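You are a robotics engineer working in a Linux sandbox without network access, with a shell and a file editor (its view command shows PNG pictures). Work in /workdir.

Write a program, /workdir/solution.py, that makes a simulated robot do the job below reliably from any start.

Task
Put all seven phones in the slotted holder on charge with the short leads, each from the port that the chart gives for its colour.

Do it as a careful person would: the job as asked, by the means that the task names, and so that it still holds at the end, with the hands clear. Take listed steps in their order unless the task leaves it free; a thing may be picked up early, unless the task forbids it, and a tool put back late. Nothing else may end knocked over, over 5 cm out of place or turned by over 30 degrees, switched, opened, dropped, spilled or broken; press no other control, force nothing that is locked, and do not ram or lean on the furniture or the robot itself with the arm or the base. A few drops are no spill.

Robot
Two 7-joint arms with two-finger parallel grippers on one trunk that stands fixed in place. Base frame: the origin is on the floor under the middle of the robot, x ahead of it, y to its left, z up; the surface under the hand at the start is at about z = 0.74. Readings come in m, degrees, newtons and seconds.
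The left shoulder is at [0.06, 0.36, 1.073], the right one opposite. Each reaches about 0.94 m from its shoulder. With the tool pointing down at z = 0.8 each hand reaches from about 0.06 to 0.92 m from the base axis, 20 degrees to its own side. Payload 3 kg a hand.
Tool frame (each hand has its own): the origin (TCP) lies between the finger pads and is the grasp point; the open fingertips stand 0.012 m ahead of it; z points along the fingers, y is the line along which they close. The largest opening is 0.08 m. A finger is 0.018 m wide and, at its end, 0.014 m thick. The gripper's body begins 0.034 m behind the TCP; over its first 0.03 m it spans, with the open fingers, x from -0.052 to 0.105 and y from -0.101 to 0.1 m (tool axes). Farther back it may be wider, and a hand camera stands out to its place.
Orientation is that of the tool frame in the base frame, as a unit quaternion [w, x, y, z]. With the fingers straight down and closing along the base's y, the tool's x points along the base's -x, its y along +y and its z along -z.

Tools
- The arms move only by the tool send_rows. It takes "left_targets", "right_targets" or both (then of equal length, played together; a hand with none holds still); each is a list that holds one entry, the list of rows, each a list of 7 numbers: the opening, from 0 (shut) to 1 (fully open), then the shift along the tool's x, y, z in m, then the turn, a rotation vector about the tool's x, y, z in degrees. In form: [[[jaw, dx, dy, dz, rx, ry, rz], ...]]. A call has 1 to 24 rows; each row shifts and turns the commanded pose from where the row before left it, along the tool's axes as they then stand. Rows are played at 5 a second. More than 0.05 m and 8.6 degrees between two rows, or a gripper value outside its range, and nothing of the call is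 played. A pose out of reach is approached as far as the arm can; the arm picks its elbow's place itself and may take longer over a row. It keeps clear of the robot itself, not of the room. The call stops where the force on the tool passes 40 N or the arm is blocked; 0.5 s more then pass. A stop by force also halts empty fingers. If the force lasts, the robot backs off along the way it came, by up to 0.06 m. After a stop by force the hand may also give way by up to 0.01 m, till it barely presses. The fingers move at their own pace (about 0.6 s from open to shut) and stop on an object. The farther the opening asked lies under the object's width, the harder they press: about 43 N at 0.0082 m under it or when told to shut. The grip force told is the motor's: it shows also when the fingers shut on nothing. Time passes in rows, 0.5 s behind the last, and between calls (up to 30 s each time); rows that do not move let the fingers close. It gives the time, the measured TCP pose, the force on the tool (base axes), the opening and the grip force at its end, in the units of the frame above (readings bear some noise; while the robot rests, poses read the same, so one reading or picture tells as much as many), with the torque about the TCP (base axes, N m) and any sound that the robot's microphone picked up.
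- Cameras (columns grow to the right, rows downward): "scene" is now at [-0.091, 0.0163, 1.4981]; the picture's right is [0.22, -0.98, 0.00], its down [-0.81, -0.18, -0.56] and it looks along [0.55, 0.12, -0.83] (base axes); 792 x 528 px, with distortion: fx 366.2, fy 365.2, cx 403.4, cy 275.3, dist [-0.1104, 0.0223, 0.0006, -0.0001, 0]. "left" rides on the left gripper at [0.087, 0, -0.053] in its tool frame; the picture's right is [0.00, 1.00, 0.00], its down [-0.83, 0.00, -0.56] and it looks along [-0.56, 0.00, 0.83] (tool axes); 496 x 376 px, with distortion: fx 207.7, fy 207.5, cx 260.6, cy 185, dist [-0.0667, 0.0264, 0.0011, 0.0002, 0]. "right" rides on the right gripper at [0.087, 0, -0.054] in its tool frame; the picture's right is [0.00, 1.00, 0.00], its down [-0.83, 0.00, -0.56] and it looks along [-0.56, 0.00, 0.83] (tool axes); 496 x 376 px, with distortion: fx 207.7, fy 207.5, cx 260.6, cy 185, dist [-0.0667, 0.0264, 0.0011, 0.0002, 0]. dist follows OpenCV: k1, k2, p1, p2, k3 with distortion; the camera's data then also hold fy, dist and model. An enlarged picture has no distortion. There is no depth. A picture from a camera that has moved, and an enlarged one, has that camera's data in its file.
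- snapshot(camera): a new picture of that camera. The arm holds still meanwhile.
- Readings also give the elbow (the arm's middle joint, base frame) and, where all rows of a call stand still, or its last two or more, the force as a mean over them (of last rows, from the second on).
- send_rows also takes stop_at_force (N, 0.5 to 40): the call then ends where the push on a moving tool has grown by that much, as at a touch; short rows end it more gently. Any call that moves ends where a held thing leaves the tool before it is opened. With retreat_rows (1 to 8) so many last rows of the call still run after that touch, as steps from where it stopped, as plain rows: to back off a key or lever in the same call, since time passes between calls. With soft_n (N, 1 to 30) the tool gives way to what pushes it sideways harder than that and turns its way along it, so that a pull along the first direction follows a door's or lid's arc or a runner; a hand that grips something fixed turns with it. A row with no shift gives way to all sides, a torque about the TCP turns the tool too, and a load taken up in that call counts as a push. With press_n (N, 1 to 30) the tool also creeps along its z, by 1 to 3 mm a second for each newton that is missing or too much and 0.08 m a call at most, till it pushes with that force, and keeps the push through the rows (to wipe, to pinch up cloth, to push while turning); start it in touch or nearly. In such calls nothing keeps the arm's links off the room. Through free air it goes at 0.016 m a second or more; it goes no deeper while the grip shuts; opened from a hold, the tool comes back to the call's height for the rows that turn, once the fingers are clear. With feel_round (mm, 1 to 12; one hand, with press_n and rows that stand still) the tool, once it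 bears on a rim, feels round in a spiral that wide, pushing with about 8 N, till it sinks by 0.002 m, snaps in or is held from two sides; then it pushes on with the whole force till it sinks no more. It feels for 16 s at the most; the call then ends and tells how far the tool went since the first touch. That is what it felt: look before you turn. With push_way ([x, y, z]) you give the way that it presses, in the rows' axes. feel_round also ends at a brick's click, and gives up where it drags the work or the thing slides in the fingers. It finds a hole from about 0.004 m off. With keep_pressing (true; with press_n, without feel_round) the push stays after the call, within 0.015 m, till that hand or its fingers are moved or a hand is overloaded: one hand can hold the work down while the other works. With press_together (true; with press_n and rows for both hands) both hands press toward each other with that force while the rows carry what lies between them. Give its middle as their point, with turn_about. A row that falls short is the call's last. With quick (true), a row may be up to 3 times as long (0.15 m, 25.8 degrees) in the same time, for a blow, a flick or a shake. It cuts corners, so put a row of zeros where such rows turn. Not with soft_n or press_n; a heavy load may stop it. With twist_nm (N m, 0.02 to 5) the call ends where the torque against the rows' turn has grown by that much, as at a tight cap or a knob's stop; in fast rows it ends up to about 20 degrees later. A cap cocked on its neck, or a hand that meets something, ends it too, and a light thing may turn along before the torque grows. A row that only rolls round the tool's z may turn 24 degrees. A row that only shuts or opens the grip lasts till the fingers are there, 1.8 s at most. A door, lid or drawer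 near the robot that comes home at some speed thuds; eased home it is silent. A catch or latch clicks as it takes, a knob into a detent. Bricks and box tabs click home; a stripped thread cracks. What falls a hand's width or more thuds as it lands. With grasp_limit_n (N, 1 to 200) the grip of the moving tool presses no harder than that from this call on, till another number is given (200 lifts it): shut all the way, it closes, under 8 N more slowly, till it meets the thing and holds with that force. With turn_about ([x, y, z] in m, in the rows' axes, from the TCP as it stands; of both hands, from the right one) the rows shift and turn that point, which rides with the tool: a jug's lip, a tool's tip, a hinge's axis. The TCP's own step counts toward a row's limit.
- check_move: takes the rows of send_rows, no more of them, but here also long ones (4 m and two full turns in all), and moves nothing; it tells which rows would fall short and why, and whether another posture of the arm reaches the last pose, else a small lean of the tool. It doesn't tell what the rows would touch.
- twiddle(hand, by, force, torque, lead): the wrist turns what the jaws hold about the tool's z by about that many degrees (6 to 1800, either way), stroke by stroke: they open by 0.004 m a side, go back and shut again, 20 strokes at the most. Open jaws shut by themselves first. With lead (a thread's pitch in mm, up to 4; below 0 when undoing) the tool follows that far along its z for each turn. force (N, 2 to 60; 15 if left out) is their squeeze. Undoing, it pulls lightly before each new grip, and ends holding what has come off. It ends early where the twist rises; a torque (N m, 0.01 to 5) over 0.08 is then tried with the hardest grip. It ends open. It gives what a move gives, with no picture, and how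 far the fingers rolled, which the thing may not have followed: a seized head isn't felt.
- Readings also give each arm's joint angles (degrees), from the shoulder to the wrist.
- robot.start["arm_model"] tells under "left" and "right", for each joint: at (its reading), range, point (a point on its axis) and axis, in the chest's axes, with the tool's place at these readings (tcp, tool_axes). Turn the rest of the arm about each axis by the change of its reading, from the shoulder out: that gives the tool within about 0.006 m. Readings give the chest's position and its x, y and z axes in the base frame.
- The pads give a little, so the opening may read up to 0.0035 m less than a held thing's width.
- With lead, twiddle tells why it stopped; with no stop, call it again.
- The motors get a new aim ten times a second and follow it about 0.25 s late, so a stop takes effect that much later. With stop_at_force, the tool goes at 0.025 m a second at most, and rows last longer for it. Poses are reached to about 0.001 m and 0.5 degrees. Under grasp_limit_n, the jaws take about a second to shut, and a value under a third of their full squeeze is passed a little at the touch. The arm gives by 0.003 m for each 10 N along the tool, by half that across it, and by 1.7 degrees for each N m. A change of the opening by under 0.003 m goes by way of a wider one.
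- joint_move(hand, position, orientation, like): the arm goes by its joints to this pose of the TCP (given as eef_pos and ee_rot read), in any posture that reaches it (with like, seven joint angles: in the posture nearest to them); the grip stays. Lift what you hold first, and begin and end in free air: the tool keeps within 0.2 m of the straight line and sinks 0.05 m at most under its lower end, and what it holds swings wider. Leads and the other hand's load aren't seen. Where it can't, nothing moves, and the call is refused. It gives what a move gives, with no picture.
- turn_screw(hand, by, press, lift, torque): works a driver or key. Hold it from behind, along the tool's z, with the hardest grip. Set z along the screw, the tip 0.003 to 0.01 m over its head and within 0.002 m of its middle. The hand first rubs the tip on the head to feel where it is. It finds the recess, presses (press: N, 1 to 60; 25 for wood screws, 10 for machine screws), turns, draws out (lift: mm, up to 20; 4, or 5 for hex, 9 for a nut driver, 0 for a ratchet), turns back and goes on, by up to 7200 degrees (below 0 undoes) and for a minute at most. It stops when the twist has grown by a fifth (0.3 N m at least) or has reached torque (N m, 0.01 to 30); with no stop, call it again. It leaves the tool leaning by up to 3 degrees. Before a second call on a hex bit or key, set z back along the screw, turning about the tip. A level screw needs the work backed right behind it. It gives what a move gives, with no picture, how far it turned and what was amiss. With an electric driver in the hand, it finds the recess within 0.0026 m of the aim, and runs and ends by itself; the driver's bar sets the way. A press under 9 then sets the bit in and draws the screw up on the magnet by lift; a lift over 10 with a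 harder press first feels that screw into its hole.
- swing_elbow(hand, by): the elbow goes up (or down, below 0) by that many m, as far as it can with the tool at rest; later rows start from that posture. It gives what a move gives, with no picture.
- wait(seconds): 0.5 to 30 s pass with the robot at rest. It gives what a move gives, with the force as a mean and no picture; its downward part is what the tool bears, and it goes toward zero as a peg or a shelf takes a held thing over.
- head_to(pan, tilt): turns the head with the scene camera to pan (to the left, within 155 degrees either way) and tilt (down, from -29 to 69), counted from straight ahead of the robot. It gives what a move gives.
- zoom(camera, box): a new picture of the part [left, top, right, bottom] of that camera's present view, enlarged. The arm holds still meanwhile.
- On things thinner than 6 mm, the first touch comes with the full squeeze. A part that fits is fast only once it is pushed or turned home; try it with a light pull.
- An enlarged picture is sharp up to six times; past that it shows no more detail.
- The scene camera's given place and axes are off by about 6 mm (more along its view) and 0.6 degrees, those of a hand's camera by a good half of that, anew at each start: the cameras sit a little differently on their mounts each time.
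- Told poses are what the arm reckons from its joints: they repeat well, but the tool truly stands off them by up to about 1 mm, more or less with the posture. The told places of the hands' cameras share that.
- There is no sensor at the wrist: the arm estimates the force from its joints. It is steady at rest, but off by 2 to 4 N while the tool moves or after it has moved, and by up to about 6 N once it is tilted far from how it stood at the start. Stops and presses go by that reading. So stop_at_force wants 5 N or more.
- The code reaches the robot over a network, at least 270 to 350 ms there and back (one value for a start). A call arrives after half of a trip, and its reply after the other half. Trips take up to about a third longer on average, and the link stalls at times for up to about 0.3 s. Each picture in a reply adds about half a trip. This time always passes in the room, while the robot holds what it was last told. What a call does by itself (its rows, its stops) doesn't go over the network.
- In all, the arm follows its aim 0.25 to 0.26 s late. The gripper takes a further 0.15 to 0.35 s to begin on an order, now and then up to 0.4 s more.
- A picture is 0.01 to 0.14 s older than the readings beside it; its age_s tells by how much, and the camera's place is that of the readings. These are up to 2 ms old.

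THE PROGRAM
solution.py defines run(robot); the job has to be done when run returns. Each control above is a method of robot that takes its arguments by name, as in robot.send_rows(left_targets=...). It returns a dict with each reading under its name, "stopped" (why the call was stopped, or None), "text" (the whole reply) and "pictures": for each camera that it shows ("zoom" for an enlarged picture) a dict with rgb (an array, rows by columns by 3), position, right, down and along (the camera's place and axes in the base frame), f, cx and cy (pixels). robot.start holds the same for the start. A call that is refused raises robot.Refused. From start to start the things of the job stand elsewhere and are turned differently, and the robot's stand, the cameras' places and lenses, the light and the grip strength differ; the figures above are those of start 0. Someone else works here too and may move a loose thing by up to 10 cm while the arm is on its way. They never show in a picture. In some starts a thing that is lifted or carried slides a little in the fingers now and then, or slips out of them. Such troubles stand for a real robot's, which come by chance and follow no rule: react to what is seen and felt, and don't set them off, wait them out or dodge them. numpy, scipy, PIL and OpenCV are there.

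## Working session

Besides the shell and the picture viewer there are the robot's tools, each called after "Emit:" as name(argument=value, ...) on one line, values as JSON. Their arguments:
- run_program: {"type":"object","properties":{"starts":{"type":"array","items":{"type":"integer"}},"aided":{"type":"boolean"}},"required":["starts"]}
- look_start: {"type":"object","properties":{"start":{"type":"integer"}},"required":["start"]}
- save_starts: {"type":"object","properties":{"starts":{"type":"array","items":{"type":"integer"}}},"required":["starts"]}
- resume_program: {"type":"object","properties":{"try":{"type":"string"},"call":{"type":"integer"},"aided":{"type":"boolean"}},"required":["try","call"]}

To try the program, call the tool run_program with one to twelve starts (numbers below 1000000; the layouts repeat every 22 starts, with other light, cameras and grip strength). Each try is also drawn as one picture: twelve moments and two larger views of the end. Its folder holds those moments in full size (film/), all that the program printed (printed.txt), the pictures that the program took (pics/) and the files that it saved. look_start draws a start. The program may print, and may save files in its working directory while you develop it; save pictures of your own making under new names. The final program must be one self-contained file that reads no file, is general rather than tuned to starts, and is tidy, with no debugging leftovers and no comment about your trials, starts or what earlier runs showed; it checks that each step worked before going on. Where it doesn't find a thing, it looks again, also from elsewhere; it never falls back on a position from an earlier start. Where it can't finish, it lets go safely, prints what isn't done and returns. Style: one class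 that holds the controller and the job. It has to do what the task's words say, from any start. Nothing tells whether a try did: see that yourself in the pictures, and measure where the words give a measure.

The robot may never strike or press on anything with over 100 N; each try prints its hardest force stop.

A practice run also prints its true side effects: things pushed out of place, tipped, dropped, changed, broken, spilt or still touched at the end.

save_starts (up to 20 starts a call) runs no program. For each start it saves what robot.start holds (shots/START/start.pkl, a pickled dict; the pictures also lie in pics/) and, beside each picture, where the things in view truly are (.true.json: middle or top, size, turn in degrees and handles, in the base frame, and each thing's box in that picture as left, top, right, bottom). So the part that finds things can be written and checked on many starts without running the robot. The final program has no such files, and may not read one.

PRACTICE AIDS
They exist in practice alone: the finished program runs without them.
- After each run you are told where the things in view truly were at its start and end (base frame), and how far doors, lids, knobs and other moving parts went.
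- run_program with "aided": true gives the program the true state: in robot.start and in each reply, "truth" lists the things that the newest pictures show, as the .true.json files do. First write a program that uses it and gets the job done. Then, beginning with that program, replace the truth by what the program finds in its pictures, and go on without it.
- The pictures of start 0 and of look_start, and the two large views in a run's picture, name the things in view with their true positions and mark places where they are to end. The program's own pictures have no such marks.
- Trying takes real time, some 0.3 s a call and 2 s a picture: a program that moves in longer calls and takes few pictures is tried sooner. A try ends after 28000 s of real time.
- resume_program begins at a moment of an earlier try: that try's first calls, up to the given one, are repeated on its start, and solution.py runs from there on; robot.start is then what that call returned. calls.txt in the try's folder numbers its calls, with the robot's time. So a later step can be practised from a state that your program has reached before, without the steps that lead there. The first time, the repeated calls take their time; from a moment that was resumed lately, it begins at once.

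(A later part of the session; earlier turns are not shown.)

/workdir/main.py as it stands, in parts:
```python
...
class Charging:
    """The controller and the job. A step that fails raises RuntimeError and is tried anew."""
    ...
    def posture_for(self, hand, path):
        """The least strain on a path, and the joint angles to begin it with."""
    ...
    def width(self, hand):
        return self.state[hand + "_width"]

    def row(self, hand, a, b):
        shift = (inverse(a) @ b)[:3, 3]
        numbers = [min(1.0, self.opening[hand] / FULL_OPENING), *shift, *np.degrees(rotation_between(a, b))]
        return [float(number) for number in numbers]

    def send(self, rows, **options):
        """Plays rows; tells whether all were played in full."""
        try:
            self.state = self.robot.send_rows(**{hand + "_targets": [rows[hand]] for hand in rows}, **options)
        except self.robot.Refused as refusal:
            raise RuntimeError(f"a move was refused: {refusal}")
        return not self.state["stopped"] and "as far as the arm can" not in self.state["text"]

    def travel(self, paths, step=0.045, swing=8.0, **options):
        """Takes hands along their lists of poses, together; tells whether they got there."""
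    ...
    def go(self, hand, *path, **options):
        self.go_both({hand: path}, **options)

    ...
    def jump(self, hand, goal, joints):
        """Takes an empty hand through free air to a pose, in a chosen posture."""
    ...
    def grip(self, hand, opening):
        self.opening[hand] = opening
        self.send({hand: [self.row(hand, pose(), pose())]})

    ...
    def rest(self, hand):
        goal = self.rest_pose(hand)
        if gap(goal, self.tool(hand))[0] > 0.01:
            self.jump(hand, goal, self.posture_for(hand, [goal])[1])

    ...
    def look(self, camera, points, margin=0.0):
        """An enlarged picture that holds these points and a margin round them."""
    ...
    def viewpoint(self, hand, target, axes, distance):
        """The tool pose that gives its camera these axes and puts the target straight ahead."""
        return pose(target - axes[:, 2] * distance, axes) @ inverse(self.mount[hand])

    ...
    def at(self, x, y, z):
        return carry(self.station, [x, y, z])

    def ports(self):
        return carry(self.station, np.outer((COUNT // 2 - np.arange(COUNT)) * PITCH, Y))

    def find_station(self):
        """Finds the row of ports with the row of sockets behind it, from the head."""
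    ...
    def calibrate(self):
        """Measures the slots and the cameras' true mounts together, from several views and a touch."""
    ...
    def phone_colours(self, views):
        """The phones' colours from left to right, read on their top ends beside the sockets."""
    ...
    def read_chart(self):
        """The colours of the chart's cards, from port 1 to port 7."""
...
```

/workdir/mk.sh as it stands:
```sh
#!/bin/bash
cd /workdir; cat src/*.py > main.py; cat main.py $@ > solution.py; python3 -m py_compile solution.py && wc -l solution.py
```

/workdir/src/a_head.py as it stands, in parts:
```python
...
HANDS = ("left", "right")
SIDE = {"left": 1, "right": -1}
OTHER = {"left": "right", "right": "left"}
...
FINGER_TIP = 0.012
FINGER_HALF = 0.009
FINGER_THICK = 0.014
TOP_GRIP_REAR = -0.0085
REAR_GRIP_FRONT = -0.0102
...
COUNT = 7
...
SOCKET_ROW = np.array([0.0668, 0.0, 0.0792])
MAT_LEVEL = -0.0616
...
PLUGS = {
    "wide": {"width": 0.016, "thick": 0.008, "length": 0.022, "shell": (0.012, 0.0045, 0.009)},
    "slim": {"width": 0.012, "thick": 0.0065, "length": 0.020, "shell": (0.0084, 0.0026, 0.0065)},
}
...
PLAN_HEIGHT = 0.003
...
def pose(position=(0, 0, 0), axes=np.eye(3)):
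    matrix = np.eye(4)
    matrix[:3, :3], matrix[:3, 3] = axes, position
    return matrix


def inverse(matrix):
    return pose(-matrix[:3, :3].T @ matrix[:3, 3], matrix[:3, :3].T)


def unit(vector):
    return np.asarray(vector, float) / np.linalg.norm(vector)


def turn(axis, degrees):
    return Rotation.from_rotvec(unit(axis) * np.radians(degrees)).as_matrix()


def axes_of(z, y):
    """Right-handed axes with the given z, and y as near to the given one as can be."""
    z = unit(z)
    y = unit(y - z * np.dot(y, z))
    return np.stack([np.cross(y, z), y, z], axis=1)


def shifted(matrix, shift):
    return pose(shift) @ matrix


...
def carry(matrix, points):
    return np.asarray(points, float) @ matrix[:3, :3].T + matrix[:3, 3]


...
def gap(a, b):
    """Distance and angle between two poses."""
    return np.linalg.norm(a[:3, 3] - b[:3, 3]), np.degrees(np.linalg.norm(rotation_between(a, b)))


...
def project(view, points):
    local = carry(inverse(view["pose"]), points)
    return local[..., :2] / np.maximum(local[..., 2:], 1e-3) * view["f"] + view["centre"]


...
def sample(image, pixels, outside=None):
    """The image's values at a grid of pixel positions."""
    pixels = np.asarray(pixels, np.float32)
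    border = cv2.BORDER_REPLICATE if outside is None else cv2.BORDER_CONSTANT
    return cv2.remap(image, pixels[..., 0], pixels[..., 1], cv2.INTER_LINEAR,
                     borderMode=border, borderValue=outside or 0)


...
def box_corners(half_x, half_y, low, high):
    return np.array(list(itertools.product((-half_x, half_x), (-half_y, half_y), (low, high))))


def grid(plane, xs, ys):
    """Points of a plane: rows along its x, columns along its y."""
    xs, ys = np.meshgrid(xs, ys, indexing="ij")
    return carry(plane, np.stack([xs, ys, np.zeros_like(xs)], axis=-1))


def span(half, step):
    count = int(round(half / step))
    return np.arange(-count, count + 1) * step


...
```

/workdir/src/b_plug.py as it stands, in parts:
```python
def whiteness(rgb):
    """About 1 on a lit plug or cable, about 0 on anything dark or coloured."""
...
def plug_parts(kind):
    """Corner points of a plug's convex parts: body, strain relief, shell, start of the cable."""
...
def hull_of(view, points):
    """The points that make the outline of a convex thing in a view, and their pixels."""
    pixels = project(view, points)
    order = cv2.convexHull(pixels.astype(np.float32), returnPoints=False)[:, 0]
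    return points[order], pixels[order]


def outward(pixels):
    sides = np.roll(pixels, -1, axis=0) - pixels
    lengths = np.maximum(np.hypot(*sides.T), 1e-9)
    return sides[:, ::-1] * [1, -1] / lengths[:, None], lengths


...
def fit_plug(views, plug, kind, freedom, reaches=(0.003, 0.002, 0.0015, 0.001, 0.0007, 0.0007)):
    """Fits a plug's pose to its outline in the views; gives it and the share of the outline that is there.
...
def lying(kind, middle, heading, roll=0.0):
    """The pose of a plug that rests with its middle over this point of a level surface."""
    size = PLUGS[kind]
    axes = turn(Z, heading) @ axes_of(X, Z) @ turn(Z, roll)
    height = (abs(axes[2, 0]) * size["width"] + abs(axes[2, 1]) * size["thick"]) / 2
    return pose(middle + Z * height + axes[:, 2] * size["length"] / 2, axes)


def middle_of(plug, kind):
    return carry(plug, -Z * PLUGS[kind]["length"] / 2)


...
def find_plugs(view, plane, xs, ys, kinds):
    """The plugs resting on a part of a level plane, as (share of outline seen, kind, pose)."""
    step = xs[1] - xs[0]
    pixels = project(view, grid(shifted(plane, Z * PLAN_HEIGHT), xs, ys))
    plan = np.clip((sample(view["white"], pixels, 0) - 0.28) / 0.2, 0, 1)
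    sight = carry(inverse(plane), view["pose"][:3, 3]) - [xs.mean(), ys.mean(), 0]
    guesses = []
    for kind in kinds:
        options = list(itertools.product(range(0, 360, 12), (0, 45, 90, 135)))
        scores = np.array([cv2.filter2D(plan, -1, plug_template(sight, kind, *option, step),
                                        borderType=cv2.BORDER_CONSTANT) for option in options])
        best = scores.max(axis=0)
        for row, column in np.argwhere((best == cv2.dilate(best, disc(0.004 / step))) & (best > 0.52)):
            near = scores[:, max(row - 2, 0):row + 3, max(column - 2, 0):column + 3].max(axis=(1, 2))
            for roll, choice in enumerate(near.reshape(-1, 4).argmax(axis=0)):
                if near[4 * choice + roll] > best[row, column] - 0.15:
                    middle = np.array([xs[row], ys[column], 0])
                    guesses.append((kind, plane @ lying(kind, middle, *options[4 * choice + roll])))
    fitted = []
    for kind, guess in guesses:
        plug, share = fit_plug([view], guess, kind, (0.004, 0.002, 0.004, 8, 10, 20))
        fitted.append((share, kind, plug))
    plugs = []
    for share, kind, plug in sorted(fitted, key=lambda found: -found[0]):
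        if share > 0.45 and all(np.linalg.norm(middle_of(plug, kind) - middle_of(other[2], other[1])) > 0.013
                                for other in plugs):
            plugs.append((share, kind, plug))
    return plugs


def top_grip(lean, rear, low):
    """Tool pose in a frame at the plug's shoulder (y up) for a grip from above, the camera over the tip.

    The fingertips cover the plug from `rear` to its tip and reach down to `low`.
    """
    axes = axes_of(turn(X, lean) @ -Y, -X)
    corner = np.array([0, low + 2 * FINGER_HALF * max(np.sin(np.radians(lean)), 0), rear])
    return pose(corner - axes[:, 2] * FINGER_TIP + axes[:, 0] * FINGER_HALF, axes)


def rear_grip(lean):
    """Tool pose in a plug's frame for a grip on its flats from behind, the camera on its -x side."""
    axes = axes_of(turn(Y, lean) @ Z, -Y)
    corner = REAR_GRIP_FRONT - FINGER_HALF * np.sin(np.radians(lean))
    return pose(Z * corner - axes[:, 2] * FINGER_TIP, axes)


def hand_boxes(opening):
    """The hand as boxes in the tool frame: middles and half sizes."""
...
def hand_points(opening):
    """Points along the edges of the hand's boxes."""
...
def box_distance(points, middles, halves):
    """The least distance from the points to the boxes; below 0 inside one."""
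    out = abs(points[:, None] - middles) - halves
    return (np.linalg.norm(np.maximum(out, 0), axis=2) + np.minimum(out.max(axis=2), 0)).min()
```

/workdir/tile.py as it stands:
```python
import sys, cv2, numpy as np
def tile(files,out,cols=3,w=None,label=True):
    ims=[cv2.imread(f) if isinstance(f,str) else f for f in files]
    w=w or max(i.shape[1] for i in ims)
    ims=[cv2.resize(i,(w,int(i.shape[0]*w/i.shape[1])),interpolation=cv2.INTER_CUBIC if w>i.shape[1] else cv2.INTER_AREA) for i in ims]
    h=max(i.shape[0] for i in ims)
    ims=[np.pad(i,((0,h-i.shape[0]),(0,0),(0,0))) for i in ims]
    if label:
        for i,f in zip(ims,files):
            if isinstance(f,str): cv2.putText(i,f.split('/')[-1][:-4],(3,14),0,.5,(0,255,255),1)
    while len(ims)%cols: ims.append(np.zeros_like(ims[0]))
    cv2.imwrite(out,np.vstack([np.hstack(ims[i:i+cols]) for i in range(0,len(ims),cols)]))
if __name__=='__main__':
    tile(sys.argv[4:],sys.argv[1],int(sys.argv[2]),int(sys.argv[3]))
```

```bash
cd /workdir && cat > src/e_leads.py <<'E'
    # Finding plugs

    def mat(self):
        return self.station @ pose(Z * MAT_LEVEL)

    def white_look(self, camera, points, margin):
        view = self.look(camera, points, margin)
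        view["white"] = whiteness(view["rgb"])
        if camera != "scene":
            middles, halves = hand_boxes(self.width(camera))
            view["covers"] = [carry(self.tool(camera), middle + box_corners(*half[:2], -half[2], half[2]))
                              for middle, half in zip(middles[5:], halves[5:] + 0.001)]
        return view

    def survey(self):
        """All plugs that rest on the table, as seen from the head, each with its view."""
        for hand in HANDS:
            self.rest(hand)
        plugs = []
        for side in (1, -1):
            xs, ys = np.arange(-0.29, 0.02, 0.001), span(0.17, 0.001) + side * 0.14
            view = self.white_look("scene", grid(self.mat(), [-0.27, -0.01], ys[[15, -15]]).reshape(-1, 3), 0)
            plugs += [(*plug, view) for plug in find_plugs(view, self.mat(), xs, ys, PLUGS)]
        return distinct(plugs)

    def clearance(self, tool, opening):
        """How far the hand at this pose keeps from the charger, the holder and the phones."""
        boxes = np.array([((-0.033, 0.021), (-0.141, 0.141), (-0.07, 0.0)),
                          ((-0.017, 0.007), (-0.162, 0.162), (-0.07, MAT_LEVEL + 0.006)),
                          ((0.02, 0.115), (-0.145, 0.145), (-0.07, -0.005)),
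                          ((0.031, 0.103), (-0.124, 0.124), (-0.07, SOCKET_ROW[2]))])
        points = carry(inverse(self.station) @ tool, hand_points(round(opening, 3)))
        return box_distance(points, boxes.mean(axis=2), np.diff(boxes, axis=2)[..., 0] / 2)

    @staticmethod
    def grip_frame(plug, kind):
        """The plug's frame turned so that its y is up, and the plug's width and height in that frame."""
        frame = pose(plug[:3, 3], axes_of(plug[:3, 2], Z))
        across = abs(frame[:3, :2].T @ plug[:3, :2]) @ [PLUGS[kind]["width"], PLUGS[kind]["thick"]]
        return frame, across

    def crowding(self, view, plug, kind):
        """The share of the fingertips' places beside a plug that other leads take up."""
        frame, (across, _) = self.grip_frame(plug, kind)
        level = pose([*plug[:2, 3], self.mat()[2, 3] + PLAN_HEIGHT], axes_of(Z, frame[:3, 2]))
        beside = across / 2 + np.arange(0.003, 0.0175, 0.0005)
        spots = grid(level, np.r_[-beside, beside], np.arange(-0.009, 0.011, 0.001))
        taken = sample(view["white"], project(view, spots), 0) > 0.4
        _, outline = hull_of(view, carry(plug, np.vstack(plug_parts(kind)[::2])))
        own = ((project(view, spots)[..., None, :] - outline) * outward(outline)[0]).sum(axis=3).max(axis=2) < 2
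        return np.mean(taken & ~own)

    # Picking and passing

    def meeting(self, giver):
        """The grip frame at which this hand offers a plug to the other."""
        side = SIDE[giver]
        return self.station @ pose([-0.16, 0.02 * side, 0.07], axes_of([0, side, -1], Z))

    def pick_pose(self, plug, kind, floor):
        frame, (_, height) = self.grip_frame(plug, kind)
        tool = frame @ top_grip(PICK_LEAN, TOP_GRIP_REAR, -height / 2)
        tips = carry(tool, box_corners(FINGER_HALF, 0.02, FINGER_TIP, FINGER_TIP))
        return shifted(tool, Z * max(0, self.mat()[2, 3] + floor - tips[:, 2].min()))

    def overhead(self, hand, plug, kind):
        """A tool pose from which the camera looks nearly straight down on a plug."""
        heading = axes_of(Z, plug[:3, 2])
        axes = heading @ turn(X, -12) @ axes_of(-Z, -Y)
        return self.viewpoint(hand, middle_of(plug, kind), axes, 0.17)

    def pick(self, hand, kind, plug):
        """Picks up the plug that was seen at this pose; gives its grip frame in the hand."""
        grasp = self.pick_pose(plug, kind, 0.001)
        offer = self.meeting(hand) @ top_grip(PICK_LEAN, TOP_GRIP_REAR, -0.003)
        above = self.overhead(hand, plug, kind)
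        strain, joints = self.posture_for(hand, [above, grasp, shifted(grasp, Z * 0.1), offer])
        log("pick", hand, kind, self.local(plug), "strain %.2f" % strain, "clear %.3f" % self.clearance(grasp, 0.026))  # DBG
        if strain > 1:
            raise RuntimeError(f"the {kind} plug is out of reach")
        self.opening[hand] = 0.05
        self.jump(hand, above, joints)
        self.grip(hand, 0.05)
        middle = middle_of(plug, kind)
        top = self.white_look(hand, middle, 0.035)
        plane = pose([*middle[:2], self.mat()[2, 3]], self.station[:3, :3])
        near = [found for found in find_plugs(top, plane, span(0.04, 0.001), span(0.04, 0.001), [kind])
                if np.linalg.norm((middle_of(found[2], kind) - middle)[:2]) < 0.015]
        if not near:
            raise RuntimeError(f"the {kind} plug is not where it was seen")
        plug = near[0][2]
        self.go(hand, shifted(self.pick_pose(plug, kind, 0.001), Z * 0.035))
        front = self.white_look(hand, middle_of(plug, kind), 0.025)
        plug, share = self.fit_resting([top, front], plug, kind)
        log("  fit %.2f top %.2f" % (share, near[0][0]), self.local(plug), "crowd %.2f" % self.crowding(top, plug, kind))  # DBG
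        keep("pick", [top, front], plug, kind)  # DBG
        if share < 0.45:
            raise RuntimeError(f"the {kind} plug is not where it was seen")
        frame, (across, _) = self.grip_frame(plug, kind)
        grasp = self.pick_pose(plug, kind, 0.001)
        self.opening[hand] = across + 0.007
        self.go(hand, shifted(grasp, Z * 0.025), shifted(grasp, Z * 0.01), step=0.01)
        self.travel({hand: [grasp]}, step=0.004, stop_at_force=7)
        self.grip(hand, 0)
        held = inverse(self.tool(hand)) @ frame
        log("  gripped", self.width(hand), (self.tool(hand) - grasp)[:3, 3] * 1000, self.state["stopped"])  # DBG
        self.go(hand, shifted(self.aim[hand], Z * 0.05))
        held[1, 3] = 0
        return pose(held[:3, 3], axes_of(held[:3, 2] * [1, 0, 1], held[:3, 1] * [1, 0, 1]))

    @staticmethod
    def fit_resting(views, plug, kind):
        """The best fit to a plug's outlines, from guesses at several rolls and heights."""
        fits = []
        for roll, lift in itertools.product((0, 45, 90, 135), (0, 0.005, 0.011)):
            sight = unit(views[0]["pose"][:3, 3] - plug[:3, 3])
            guess = shifted(plug, sight * lift) @ pose(axes=turn(Z, roll))
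            fits.append(fit_plug(views, guess, kind, (0.005, 0.005, 0.005, 15, 15, 30)))
        return max(fits, key=lambda fit: fit[1])

    def holding(self, hand, kind):
        """Across which of its sizes the hand holds a plug, by its opening; None if it holds none."""
        for size in ("width", "thick"):
            if -0.0022 < self.width(hand) - PLUGS[kind][size] < 0.0003:
                return size
        return None

    def taker_pose(self, giver, across, lean):
        """Where the other hand takes the offered plug by its flats."""
        roll = 90 if across == "thick" else 90 + 90 * SIDE[giver]
        return self.meeting(giver) @ pose(axes=turn(Z, roll)) @ rear_grip(lean)

    def pass_over(self, giver, kind, held, lean, onward):
        """Passes the plug to the other hand, which then holds it by its flats from behind."""
        taker, across = OTHER[giver], self.holding(giver, kind)
        if not across:
            raise RuntimeError(f"the {kind} plug is not in the fingers")
        offer = self.meeting(giver) @ inverse(held)
        take, final = self.taker_pose(giver, across, lean if across == "width" else 10), self.taker_pose(giver, "width", lean)
        ready = shifted(take @ pose([0.03, 0, -0.04]), Z * 0.08)
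        strain, joints = self.posture_for(taker, [ready, take, final, *onward])
        log("  pass", across, "strain %.2f" % strain, inverse(held)[:3, 3])  # DBG
        if strain > 1:
            raise RuntimeError("the hands cannot meet")
        self.go(giver, shifted(self.aim[giver], Z * 0.05), offer)
        self.jump(taker, ready, joints)
        self.opening[taker] = 0.03
        self.go(taker, take @ pose([0.025, 0, -0.01]))
        self.go(taker, take, step=0.008)
        self.grip(taker, 0)
        log("  taken", self.width(taker), self.state[taker + "_wrist_force"])  # DBG
        if self.holding(taker, kind) != "thick":
            raise RuntimeError(f"the {kind} plug was not taken over")
        self.let_go(giver)
        if across == "thick":
            self.go(taker, final @ inverse(rear_grip(lean)) @ rear_grip(10))
            self.centre(giver, kind, lean)

    def let_go(self, giver):
        self.grip(giver, 0.03)
        self.go(giver, self.aim[giver] @ pose([0.01, 0, -0.06]))

    def centre(self, giver, kind, lean):
        """Squares the plug: the giver takes it across its width, and the other hand takes it anew."""
        taker, offer = OTHER[giver], self.meeting(giver) @ top_grip(PICK_LEAN, TOP_GRIP_REAR, -0.006)
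        self.go(giver, offer @ pose([0.002, 0, -0.02]))
        self.go(giver, offer, step=0.008)
        self.grip(giver, 0)
        log("  centre", self.width(giver), self.state[giver + "_wrist_force"])  # DBG
        self.grip(taker, 0.02)
        self.go(taker, self.taker_pose(giver, "width", lean))
        self.grip(taker, 0)
        log("  retaken", self.width(giver), self.width(taker), self.state[taker + "_wrist_force"])  # DBG
        if self.holding(taker, kind) != "thick":
            raise RuntimeError(f"the {kind} plug was not taken over")
        self.let_go(giver)

    # Plugging in

    def seated_pose(self, slot, lean):
        return pose(slot, self.station[:3, :3] @ axes_of(-Z, -Y)) @ rear_grip(lean)

    def way_in(self, kind, slot, lean):
        seated = self.seated_pose(slot, lean)
        shifts = {"wide": ([-0.08, 0, 0.05], [-0.02, 0, 0.024], [0, 0, 0.016]),
                  "slim": ([-0.16, 0, 0.07], [-0.02, 0, 0.045], [0, 0, 0.014])}[kind]
        return [shifted(seated, self.station[:3, :3] @ shift) for shift in shifts] + [seated]

    def lean_for(self, hand, kind, slot):
        """The least lean of the hand with which it reaches a slot at ease."""
        leans = (20, 28, 36) if kind == "wide" else (12, 20, 28, 36, 42)
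        strains = [self.posture_for(hand, self.way_in(kind, slot, lean))[0] + lean / 100 for lean in leans]
        return leans[int(np.argmin(strains))]

    def push_home(self, hand, kind, slot, lean):
        *way, seated = self.way_in(kind, slot, lean)
        self.go(hand, *way)
        keep("hover", [self.look(hand, slot + Z * 0.012, 0.025)])  # DBG
        self.travel({hand: [shifted(seated, Z * -0.004)]}, step=0.003, stop_at_force=8)
        log("  touch", (self.tool(hand) - seated)[:3, 3] * 1000, "snap" in self.state["text"], self.state["t"])  # DBG
        if "snap" not in self.state["text"]:
            down = (self.tool(hand)[:3, :3].T @ -Z).tolist()
            self.send({hand: [self.row(hand, pose(), pose())] * 3}, press_n=15, feel_round=4, push_way=down)
            self.aim[hand] = self.tool(hand)
            log("  felt", (self.tool(hand) - seated)[:3, 3] * 1000, "snap" in self.state["text"], self.state["t"], (self.state["stopped"] or "")[:90])  # DBG
        keep("seated", [self.look(hand, slot + Z * 0.012, 0.025)])  # DBG
        if (self.tool(hand) - seated)[2, 3] > 0.003:
            raise RuntimeError(f"the {kind} plug did not go in")
        self.grip(hand, 0.016)
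        self.go(hand, self.aim[hand] @ pose([0, 0, -0.025]), shifted(way[0], Z * 0.03))

    def plug_in(self, giver, kind, plug, slot):
        taker = OTHER[giver]
        lean = self.lean_for(taker, kind, slot)
        held = self.pick(giver, kind, plug)
        self.pass_over(giver, kind, held, lean, self.way_in(kind, slot, lean))
        self.go(giver, shifted(self.aim[giver], [0, 0.12 * SIDE[giver], 0.08]))
        keep("inhand", [self.look(taker, self.meeting(giver)[:3, 3], 0.025)])  # DBG
        self.rest(giver)
        self.push_home(taker, kind, slot, lean)

    def local(self, plug):  # DBG
        p = inverse(self.station) @ plug  # DBG
        return "[%.0f %.0f %.1f] head %.0f pitch %.0f roll %.0f" % (*(p[:2, 3] * 1000), (p[2, 3] - MAT_LEVEL) * 1000, np.degrees(np.arctan2(p[1, 2], p[0, 2])), np.degrees(np.arcsin(p[2, 2])), (np.degrees(np.arctan2(p[2, 0], p[2, 1])) + 90) % 180 - 90)  # DBG

    # The job

    def run(self):
        for hand in HANDS:
            self.rest(hand)
        self.find_station()
        phones = self.phone_colours(self.calibrate())
        chart = self.read_chart()
        log(self.station[:3, 3], self.correction, phones, chart, self.state["t"])  # DBG
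        plugs = self.survey()
        for port in range(COUNT - 1, -1, -1):
            log("PORT", port + 1, self.state["t"])  # DBG
            wides = [plug for plug in plugs if plug[1] == "wide" and plug[0] > 0.6]
            best = min(wides, key=lambda p: 2 * self.crowding(p[3], p[2], "wide") + p[2][0, 3] - 0.3 * p[0])
            self.plug_in("left", "wide", best[2], self.ports()[port])
            before, plugs = plugs, self.survey()
            keep("survey", [self.look("scene", [self.at(x, y, z) for x, z in ((-0.27, -0.06), (0.07, 0.2)) for y in (-0.25, 0.25)])])  # DBG
            slims = [plug for plug in plugs if plug[1] == "slim" and plug[0] > 0.55 and not any(
                old[1] == "slim" and gap(old[2], plug[2])[0] < 0.005 for old in before)]
            log("  new slims", [("%.2f" % p[0], self.local(p[2])) for p in slims])  # DBG
            self.plug_in("right", "slim", slims[0][2], self.sockets[phones.index(chart[port])])
            plugs = self.survey()
            keep("survey", [self.look("scene", [self.at(x, y, z) for x, z in ((-0.27, -0.06), (0.07, 0.2)) for y in (-0.25, 0.25)])])  # DBG
E
python3 - <<'E'
s=open('/workdir/src/b_plug.py').read()
a=s.index('    plugs = []\n    for share, kind, plug in sorted'); b=s.index('def top_grip')
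s=s[:a]+'''    return distinct(found for found in fitted if found[0] > 0.45)


def distinct(plugs):
    """The sightings, best first, without those that lie on a better one."""
    kept = []
    for found in sorted(plugs, key=lambda found: -found[0]):
        middle = middle_of(found[2], found[1])
        if all(np.linalg.norm(middle - middle_of(other[2], other[1])) > 0.013 for other in kept):
            kept.append(found)
    return kept


'''+s[b:]
open('/workdir/src/b_plug.py','w').write(s)
s=open('/workdir/src/a_head.py').read()
s=s.replace('TOP_GRIP_REAR =','PICK_LEAN = 10\nTOP_GRIP_REAR =')
open('/workdir/src/a_head.py','w').write(s)
E
cat > dev.py <<'E'

import pickle,time,traceback
np.set_printoptions(precision=4,suppress=True,linewidth=250,legacy='1.25')
_n=[0]; _c=[None]; _log=open('log.txt','w')
def log(*a):
    print('%5.0f'%_c[0].state['t'],*a,file=_log,flush=True)
def keep(name,views,*rest):
    _n[0]+=1; c=_c[0]
    vs=[{k:v for k,v in w.items() if k!='white'} for w in views]
    pickle.dump(dict(views=vs,rest=rest,station=c.station,sockets=c.sockets,corr=c.correction,mount=c.mount,state={k:v for k,v in c.state.items() if k not in('pictures','arm_model')}),open('k%03d_%s.pkl'%(_n[0],name),'wb'))
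def run(robot):
    c=_c[0]=Charging(robot); t0=time.time()
    try: c.run()
    except Exception as e:
        log(traceback.format_exc()[-900:]); print('EXC',repr(e)[:200])
        for cam in ('left','right'): robot.snapshot(camera=cam)
    print('real time %.0f'%(time.time()-t0))
E
sed -i 's/^def log(\*a):/def log(*a):\n    if _c[0] is None: return/' dev.py; ./mk.sh dev.py; cat > t9.py <<'E'
from dv import *
c=Charging(R); c.station=pose([.567,.065,.8016])
for g in HANDS:
    print(g,c.meeting(g)[:3]); 
    for a in('width','thick'): M=c.taker_pose(g,a,20); print(a,M[:3,0],M[:3,2],M[:3,3])
    P=c.mat()@lying('wide',np.array([-.2,.16*SIDE[g],0]),90*SIDE[g])
    for M in (c.overhead(g,P,'wide'),c.pick_pose(P,'wide',.001)): print(M[:3,0],M[:3,2],M[:3,3])
for lean in (10,15,20,28,36): print(lean,c.clearance(c.seated_pose(c.ports()[3],lean),.008),c.clearance(c.seated_pose(c.ports()[3]+SOCKET_ROW,lean),.008))
E
python3 t9.py
```

```text
1074 solution.py
left [[-1.      0.      0.      0.407 ]
 [ 0.      0.7071  0.7071  0.085 ]
 [ 0.      0.7071 -0.7071  0.8716]]
width [-0.9397  0.2418 -0.2418] [ 0.342   0.6645 -0.6645] [0.4029 0.0676 0.889 ]
thick [ 0.     -0.4226 -0.9063] [-0.      0.9063 -0.4226] [0.407  0.0647 0.8861]
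[-0.0012  0.9257  0.3783] [ 0.0007  0.3783 -0.9257] [0.3664 0.2004 0.8284]
[ 0.      0.9848 -0.1736] [-0.     -0.1736 -0.9848] [0.367  0.2384 0.7544]
right [[ 1.      0.      0.      0.407 ]
 [ 0.     -0.7071 -0.7071  0.045 ]
 [ 0.      0.7071 -0.7071  0.8716]]
width [-0.9397 -0.2418 -0.2418] [ 0.342  -0.6645 -0.6645] [0.4029 0.0624 0.889 ]
thick [-0.      0.4226 -0.9063] [ 0.     -0.9063 -0.4226] [0.407  0.0653 0.8861]
[ 0.0006 -0.926   0.3774] [-0.0028 -0.3774 -0.926 ] [ 0.3667 -0.0703  0.8268]
[ 0.     -0.9848 -0.1736] [-0.      0.1736 -0.9848] [ 0.367  -0.1084  0.7544]
10 -0.0016034083258471069 0.010200000000000042
15 0.00281165967601979 0.010200000000000098
20 0.00666420705184192 0.01020000000000007
28 0.0102 0.010200000000000042
36 0.010200000000000042 0.010200000000000098
```

```bash
cd /workdir && ls && wc -l src/* && cat mk.sh && cat dev.py && cat src/a_head.py
```

```text
__pycache__
ba0.pkl
base.py
base2.py
dev.py
dev_data.py
dv.py
geo.py
kin.py
main.py
mk.sh
mont.py
pics
pk.py
runs
shots
solution.py
src
start0
t1.py
t2.py
t3.py
t4.py
t5.py
t6.py
t7.py
t8.py
t9.py
tile.py
viz
  193 src/a_head.py
  228 src/b_plug.py
  197 src/c_robot.py
  186 src/d_station.py
  248 src/e_leads.py
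    4 src/z_run.py
 1056 total
#!/bin/bash
cd /workdir; cat src/*.py > main.py; cat main.py $@ > solution.py; python3 -m py_compile solution.py && wc -l solution.py

import pickle,time,traceback
np.set_printoptions(precision=4,suppress=True,linewidth=250,legacy='1.25')
_n=[0]; _c=[None]; _log=open('log.txt','w')
def log(*a):
    if _c[0] is None: return
    print('%5.0f'%_c[0].state['t'],*a,file=_log,flush=True)
def keep(name,views,*rest):
    _n[0]+=1; c=_c[0]
    vs=[{k:v for k,v in w.items() if k!='white'} for w in views]
    pickle.dump(dict(views=vs,rest=rest,station=c.station,sockets=c.sockets,corr=c.correction,mount=c.mount,state={k:v for k,v in c.state.items() if k not in('pictures','arm_model')}),open('k%03d_%s.pkl'%(_n[0],name),'wb'))
def run(robot):
    c=_c[0]=Charging(robot); t0=time.time()
    try: c.run()
    except Exception as e:
        log(traceback.format_exc()[-900:]); print('EXC',repr(e)[:200])
        for cam in ('left','right'): robot.snapshot(camera=cam)
    print('real time %.0f'%(time.time()-t0))
"""Puts the seven phones on charge, lead by lead.

The plugs lie flat but go in upright, so one hand picks a plug from above and
passes it to the other, which holds it from behind and pushes it home.
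Lengths are in metres, angles in degrees, poses are 4 x 4 matrices.
A plug's frame lies at its shoulder: z to the tip, x across its width.
The station's frame lies at the middle port: x to the phones, y to port 1.
"""
import functools
import itertools

import cv2
import numpy as np
from scipy.optimize import least_squares, linear_sum_assignment
from scipy.spatial.transform import Rotation

X, Y, Z = np.eye(3)
HANDS = ("left", "right")
SIDE = {"left": 1, "right": -1}
OTHER = {"left": "right", "right": "left"}
DOWN = np.diag([-1.0, 1.0, -1.0])
FULL_OPENING = 0.08
FINGER_TIP = 0.012
FINGER_HALF = 0.009
FINGER_THICK = 0.014
PICK_LEAN = 10
TOP_GRIP_REAR = -0.0085
REAR_GRIP_FRONT = -0.0102
TABLE_HEIGHT = 0.74
POSTURE = np.array([15.0, 10.0, 5.0, 130.0, 0.0, 50.0, 0.0])

COUNT = 7
PITCH = 0.0385
SOCKET_ROW = np.array([0.0668, 0.0, 0.0792])
MAT_LEVEL = -0.0616
PORT_HALF = (0.0062, 0.0025)
SOCKET_HALF = (0.0043, 0.0015)
PLUGS = {
    "wide": {"width": 0.016, "thick": 0.008, "length": 0.022, "shell": (0.012, 0.0045, 0.009)},
    "slim": {"width": 0.012, "thick": 0.0065, "length": 0.020, "shell": (0.0084, 0.0026, 0.0065)},
}
RELIEF = 0.007
PLAN_HEIGHT = 0.003
CABLE_RADIUS = 0.002
CABLE_LENGTH = 0.338
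COLOURS = {
    "red": (190, 45, 40), "orange": (225, 120, 35), "yellow": (225, 195, 45),
    "green": (55, 145, 70), "purple": (110, 60, 170), "white": (225, 225, 220),
    "black": (40, 40, 42),
}


def pose(position=(0, 0, 0), axes=np.eye(3)):
    matrix = np.eye(4)
    matrix[:3, :3], matrix[:3, 3] = axes, position
    return matrix


def inverse(matrix):
    return pose(-matrix[:3, :3].T @ matrix[:3, 3], matrix[:3, :3].T)


def unit(vector):
    return np.asarray(vector, float) / np.linalg.norm(vector)


def turn(axis, degrees):
    return Rotation.from_rotvec(unit(axis) * np.radians(degrees)).as_matrix()


def axes_of(z, y):
    """Right-handed axes with the given z, and y as near to the given one as can be."""
    z = unit(z)
    y = unit(y - z * np.dot(y, z))
    return np.stack([np.cross(y, z), y, z], axis=1)


def shifted(matrix, shift):
    return pose(shift) @ matrix


def nudge(change):
    """The pose of a shift and a rotation vector (radians), given as six numbers."""
    return pose(change[:3], cv2.Rodrigues(np.asarray(change[3:], float))[0])


def carry(matrix, points):
    return np.asarray(points, float) @ matrix[:3, :3].T + matrix[:3, 3]


def rotation_between(a, b):
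    return Rotation.from_matrix(a[:3, :3].T @ b[:3, :3]).as_rotvec()


def gap(a, b):
    """Distance and angle between two poses."""
    return np.linalg.norm(a[:3, 3] - b[:3, 3]), np.degrees(np.linalg.norm(rotation_between(a, b)))


def between(a, b, share):
    axes = a[:3, :3] @ cv2.Rodrigues(rotation_between(a, b) * share)[0]
    return pose(a[:3, 3] + (b[:3, 3] - a[:3, 3]) * share, axes)


def steps_between(a, b, step, swing):
    distance, angle = gap(a, b)
    return max(1, int(np.ceil(max(distance / step, angle / swing))))


def camera_pose(picture):
    return pose(picture["position"], axes_of(picture["along"], np.asarray(picture["down"])))


def project(view, points):
    local = carry(inverse(view["pose"]), points)
    return local[..., :2] / np.maximum(local[..., 2:], 1e-3) * view["f"] + view["centre"]


def rays(view, pixels):
    flat = (np.asarray(pixels, float) - view["centre"]) / view["f"]
    return np.concatenate([flat, np.ones_like(flat[..., :1])], axis=-1) @ view["pose"][:3, :3].T


def sample(image, pixels, outside=None):
    """The image's values at a grid of pixel positions."""
    pixels = np.asarray(pixels, np.float32)
    border = cv2.BORDER_REPLICATE if outside is None else cv2.BORDER_CONSTANT
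    return cv2.remap(image, pixels[..., 0], pixels[..., 1], cv2.INTER_LINEAR,
                     borderMode=border, borderValue=outside or 0)


def in_picture(view, pixels, margin=0):
    size = np.array(view["rgb"].shape[1::-1])
    return ((pixels >= margin) & (pixels <= size - 1 - margin)).all(axis=-1)


def disc(radius):
    size = 2 * int(round(radius)) + 1
    return cv2.getStructuringElement(cv2.MORPH_ELLIPSE, (size, size))


def box_corners(half_x, half_y, low, high):
    return np.array(list(itertools.product((-half_x, half_x), (-half_y, half_y), (low, high))))


def grid(plane, xs, ys):
    """Points of a plane: rows along its x, columns along its y."""
    xs, ys = np.meshgrid(xs, ys, indexing="ij")
    return carry(plane, np.stack([xs, ys, np.zeros_like(xs)], axis=-1))


def span(half, step):
    count = int(round(half / step))
    return np.arange(-count, count + 1) * step


def peak(scores):
    """Row and column of the highest score, to a fraction of a cell."""
    row, column = np.unravel_index(scores.argmax(), scores.shape)

    def fraction(line, at):
        if not 0 < at < len(line) - 1:
            return at
        before, top, after = line[at - 1:at + 2]
        return at + 0.5 * (before - after) / min(before - 2 * top + after, -1e-9)
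    return np.array([fraction(scores[:, column], row), fraction(scores[row], column)])


def slot_match(patch, half, step, rim):
    """How well a dark slot with a lighter rim fits at each cell of a rectified patch."""
    inside = [np.clip((size - abs(span(size + rim, step))) / (2 * step) + 0.5, 0, 1) for size in half]
    template = (1 - np.outer(*inside)).astype(np.float32)
    margins = [(size // 2, size // 2) for size in template.shape]
    return cv2.matchTemplate(np.pad(patch, margins, "edge"), template, cv2.TM_CCOEFF_NORMED)


def colour_costs(colours):
    """Unlikeness of RGB samples to each named colour, whatever the brightness."""
    def features(rgb):
        rgb = np.log(np.asarray(rgb, float) + 12)
        level = rgb.mean(axis=-1, keepdims=True)
        return np.concatenate([rgb - level, 0.6 * level], axis=-1)
    seen, known = features(colours), features(list(COLOURS.values()))
    seen = seen - seen.mean(axis=0) + known.mean(axis=0)
    return np.linalg.norm(seen[:, None] - known[None], axis=2)


def name_colours(colours):
    """One name each for seven RGB samples, and the worst unlikeness."""
    costs = colour_costs(colours)
    rows, columns = linear_sum_assignment(costs)
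    return [list(COLOURS)[column] for column in columns], costs[rows, columns].max()
```

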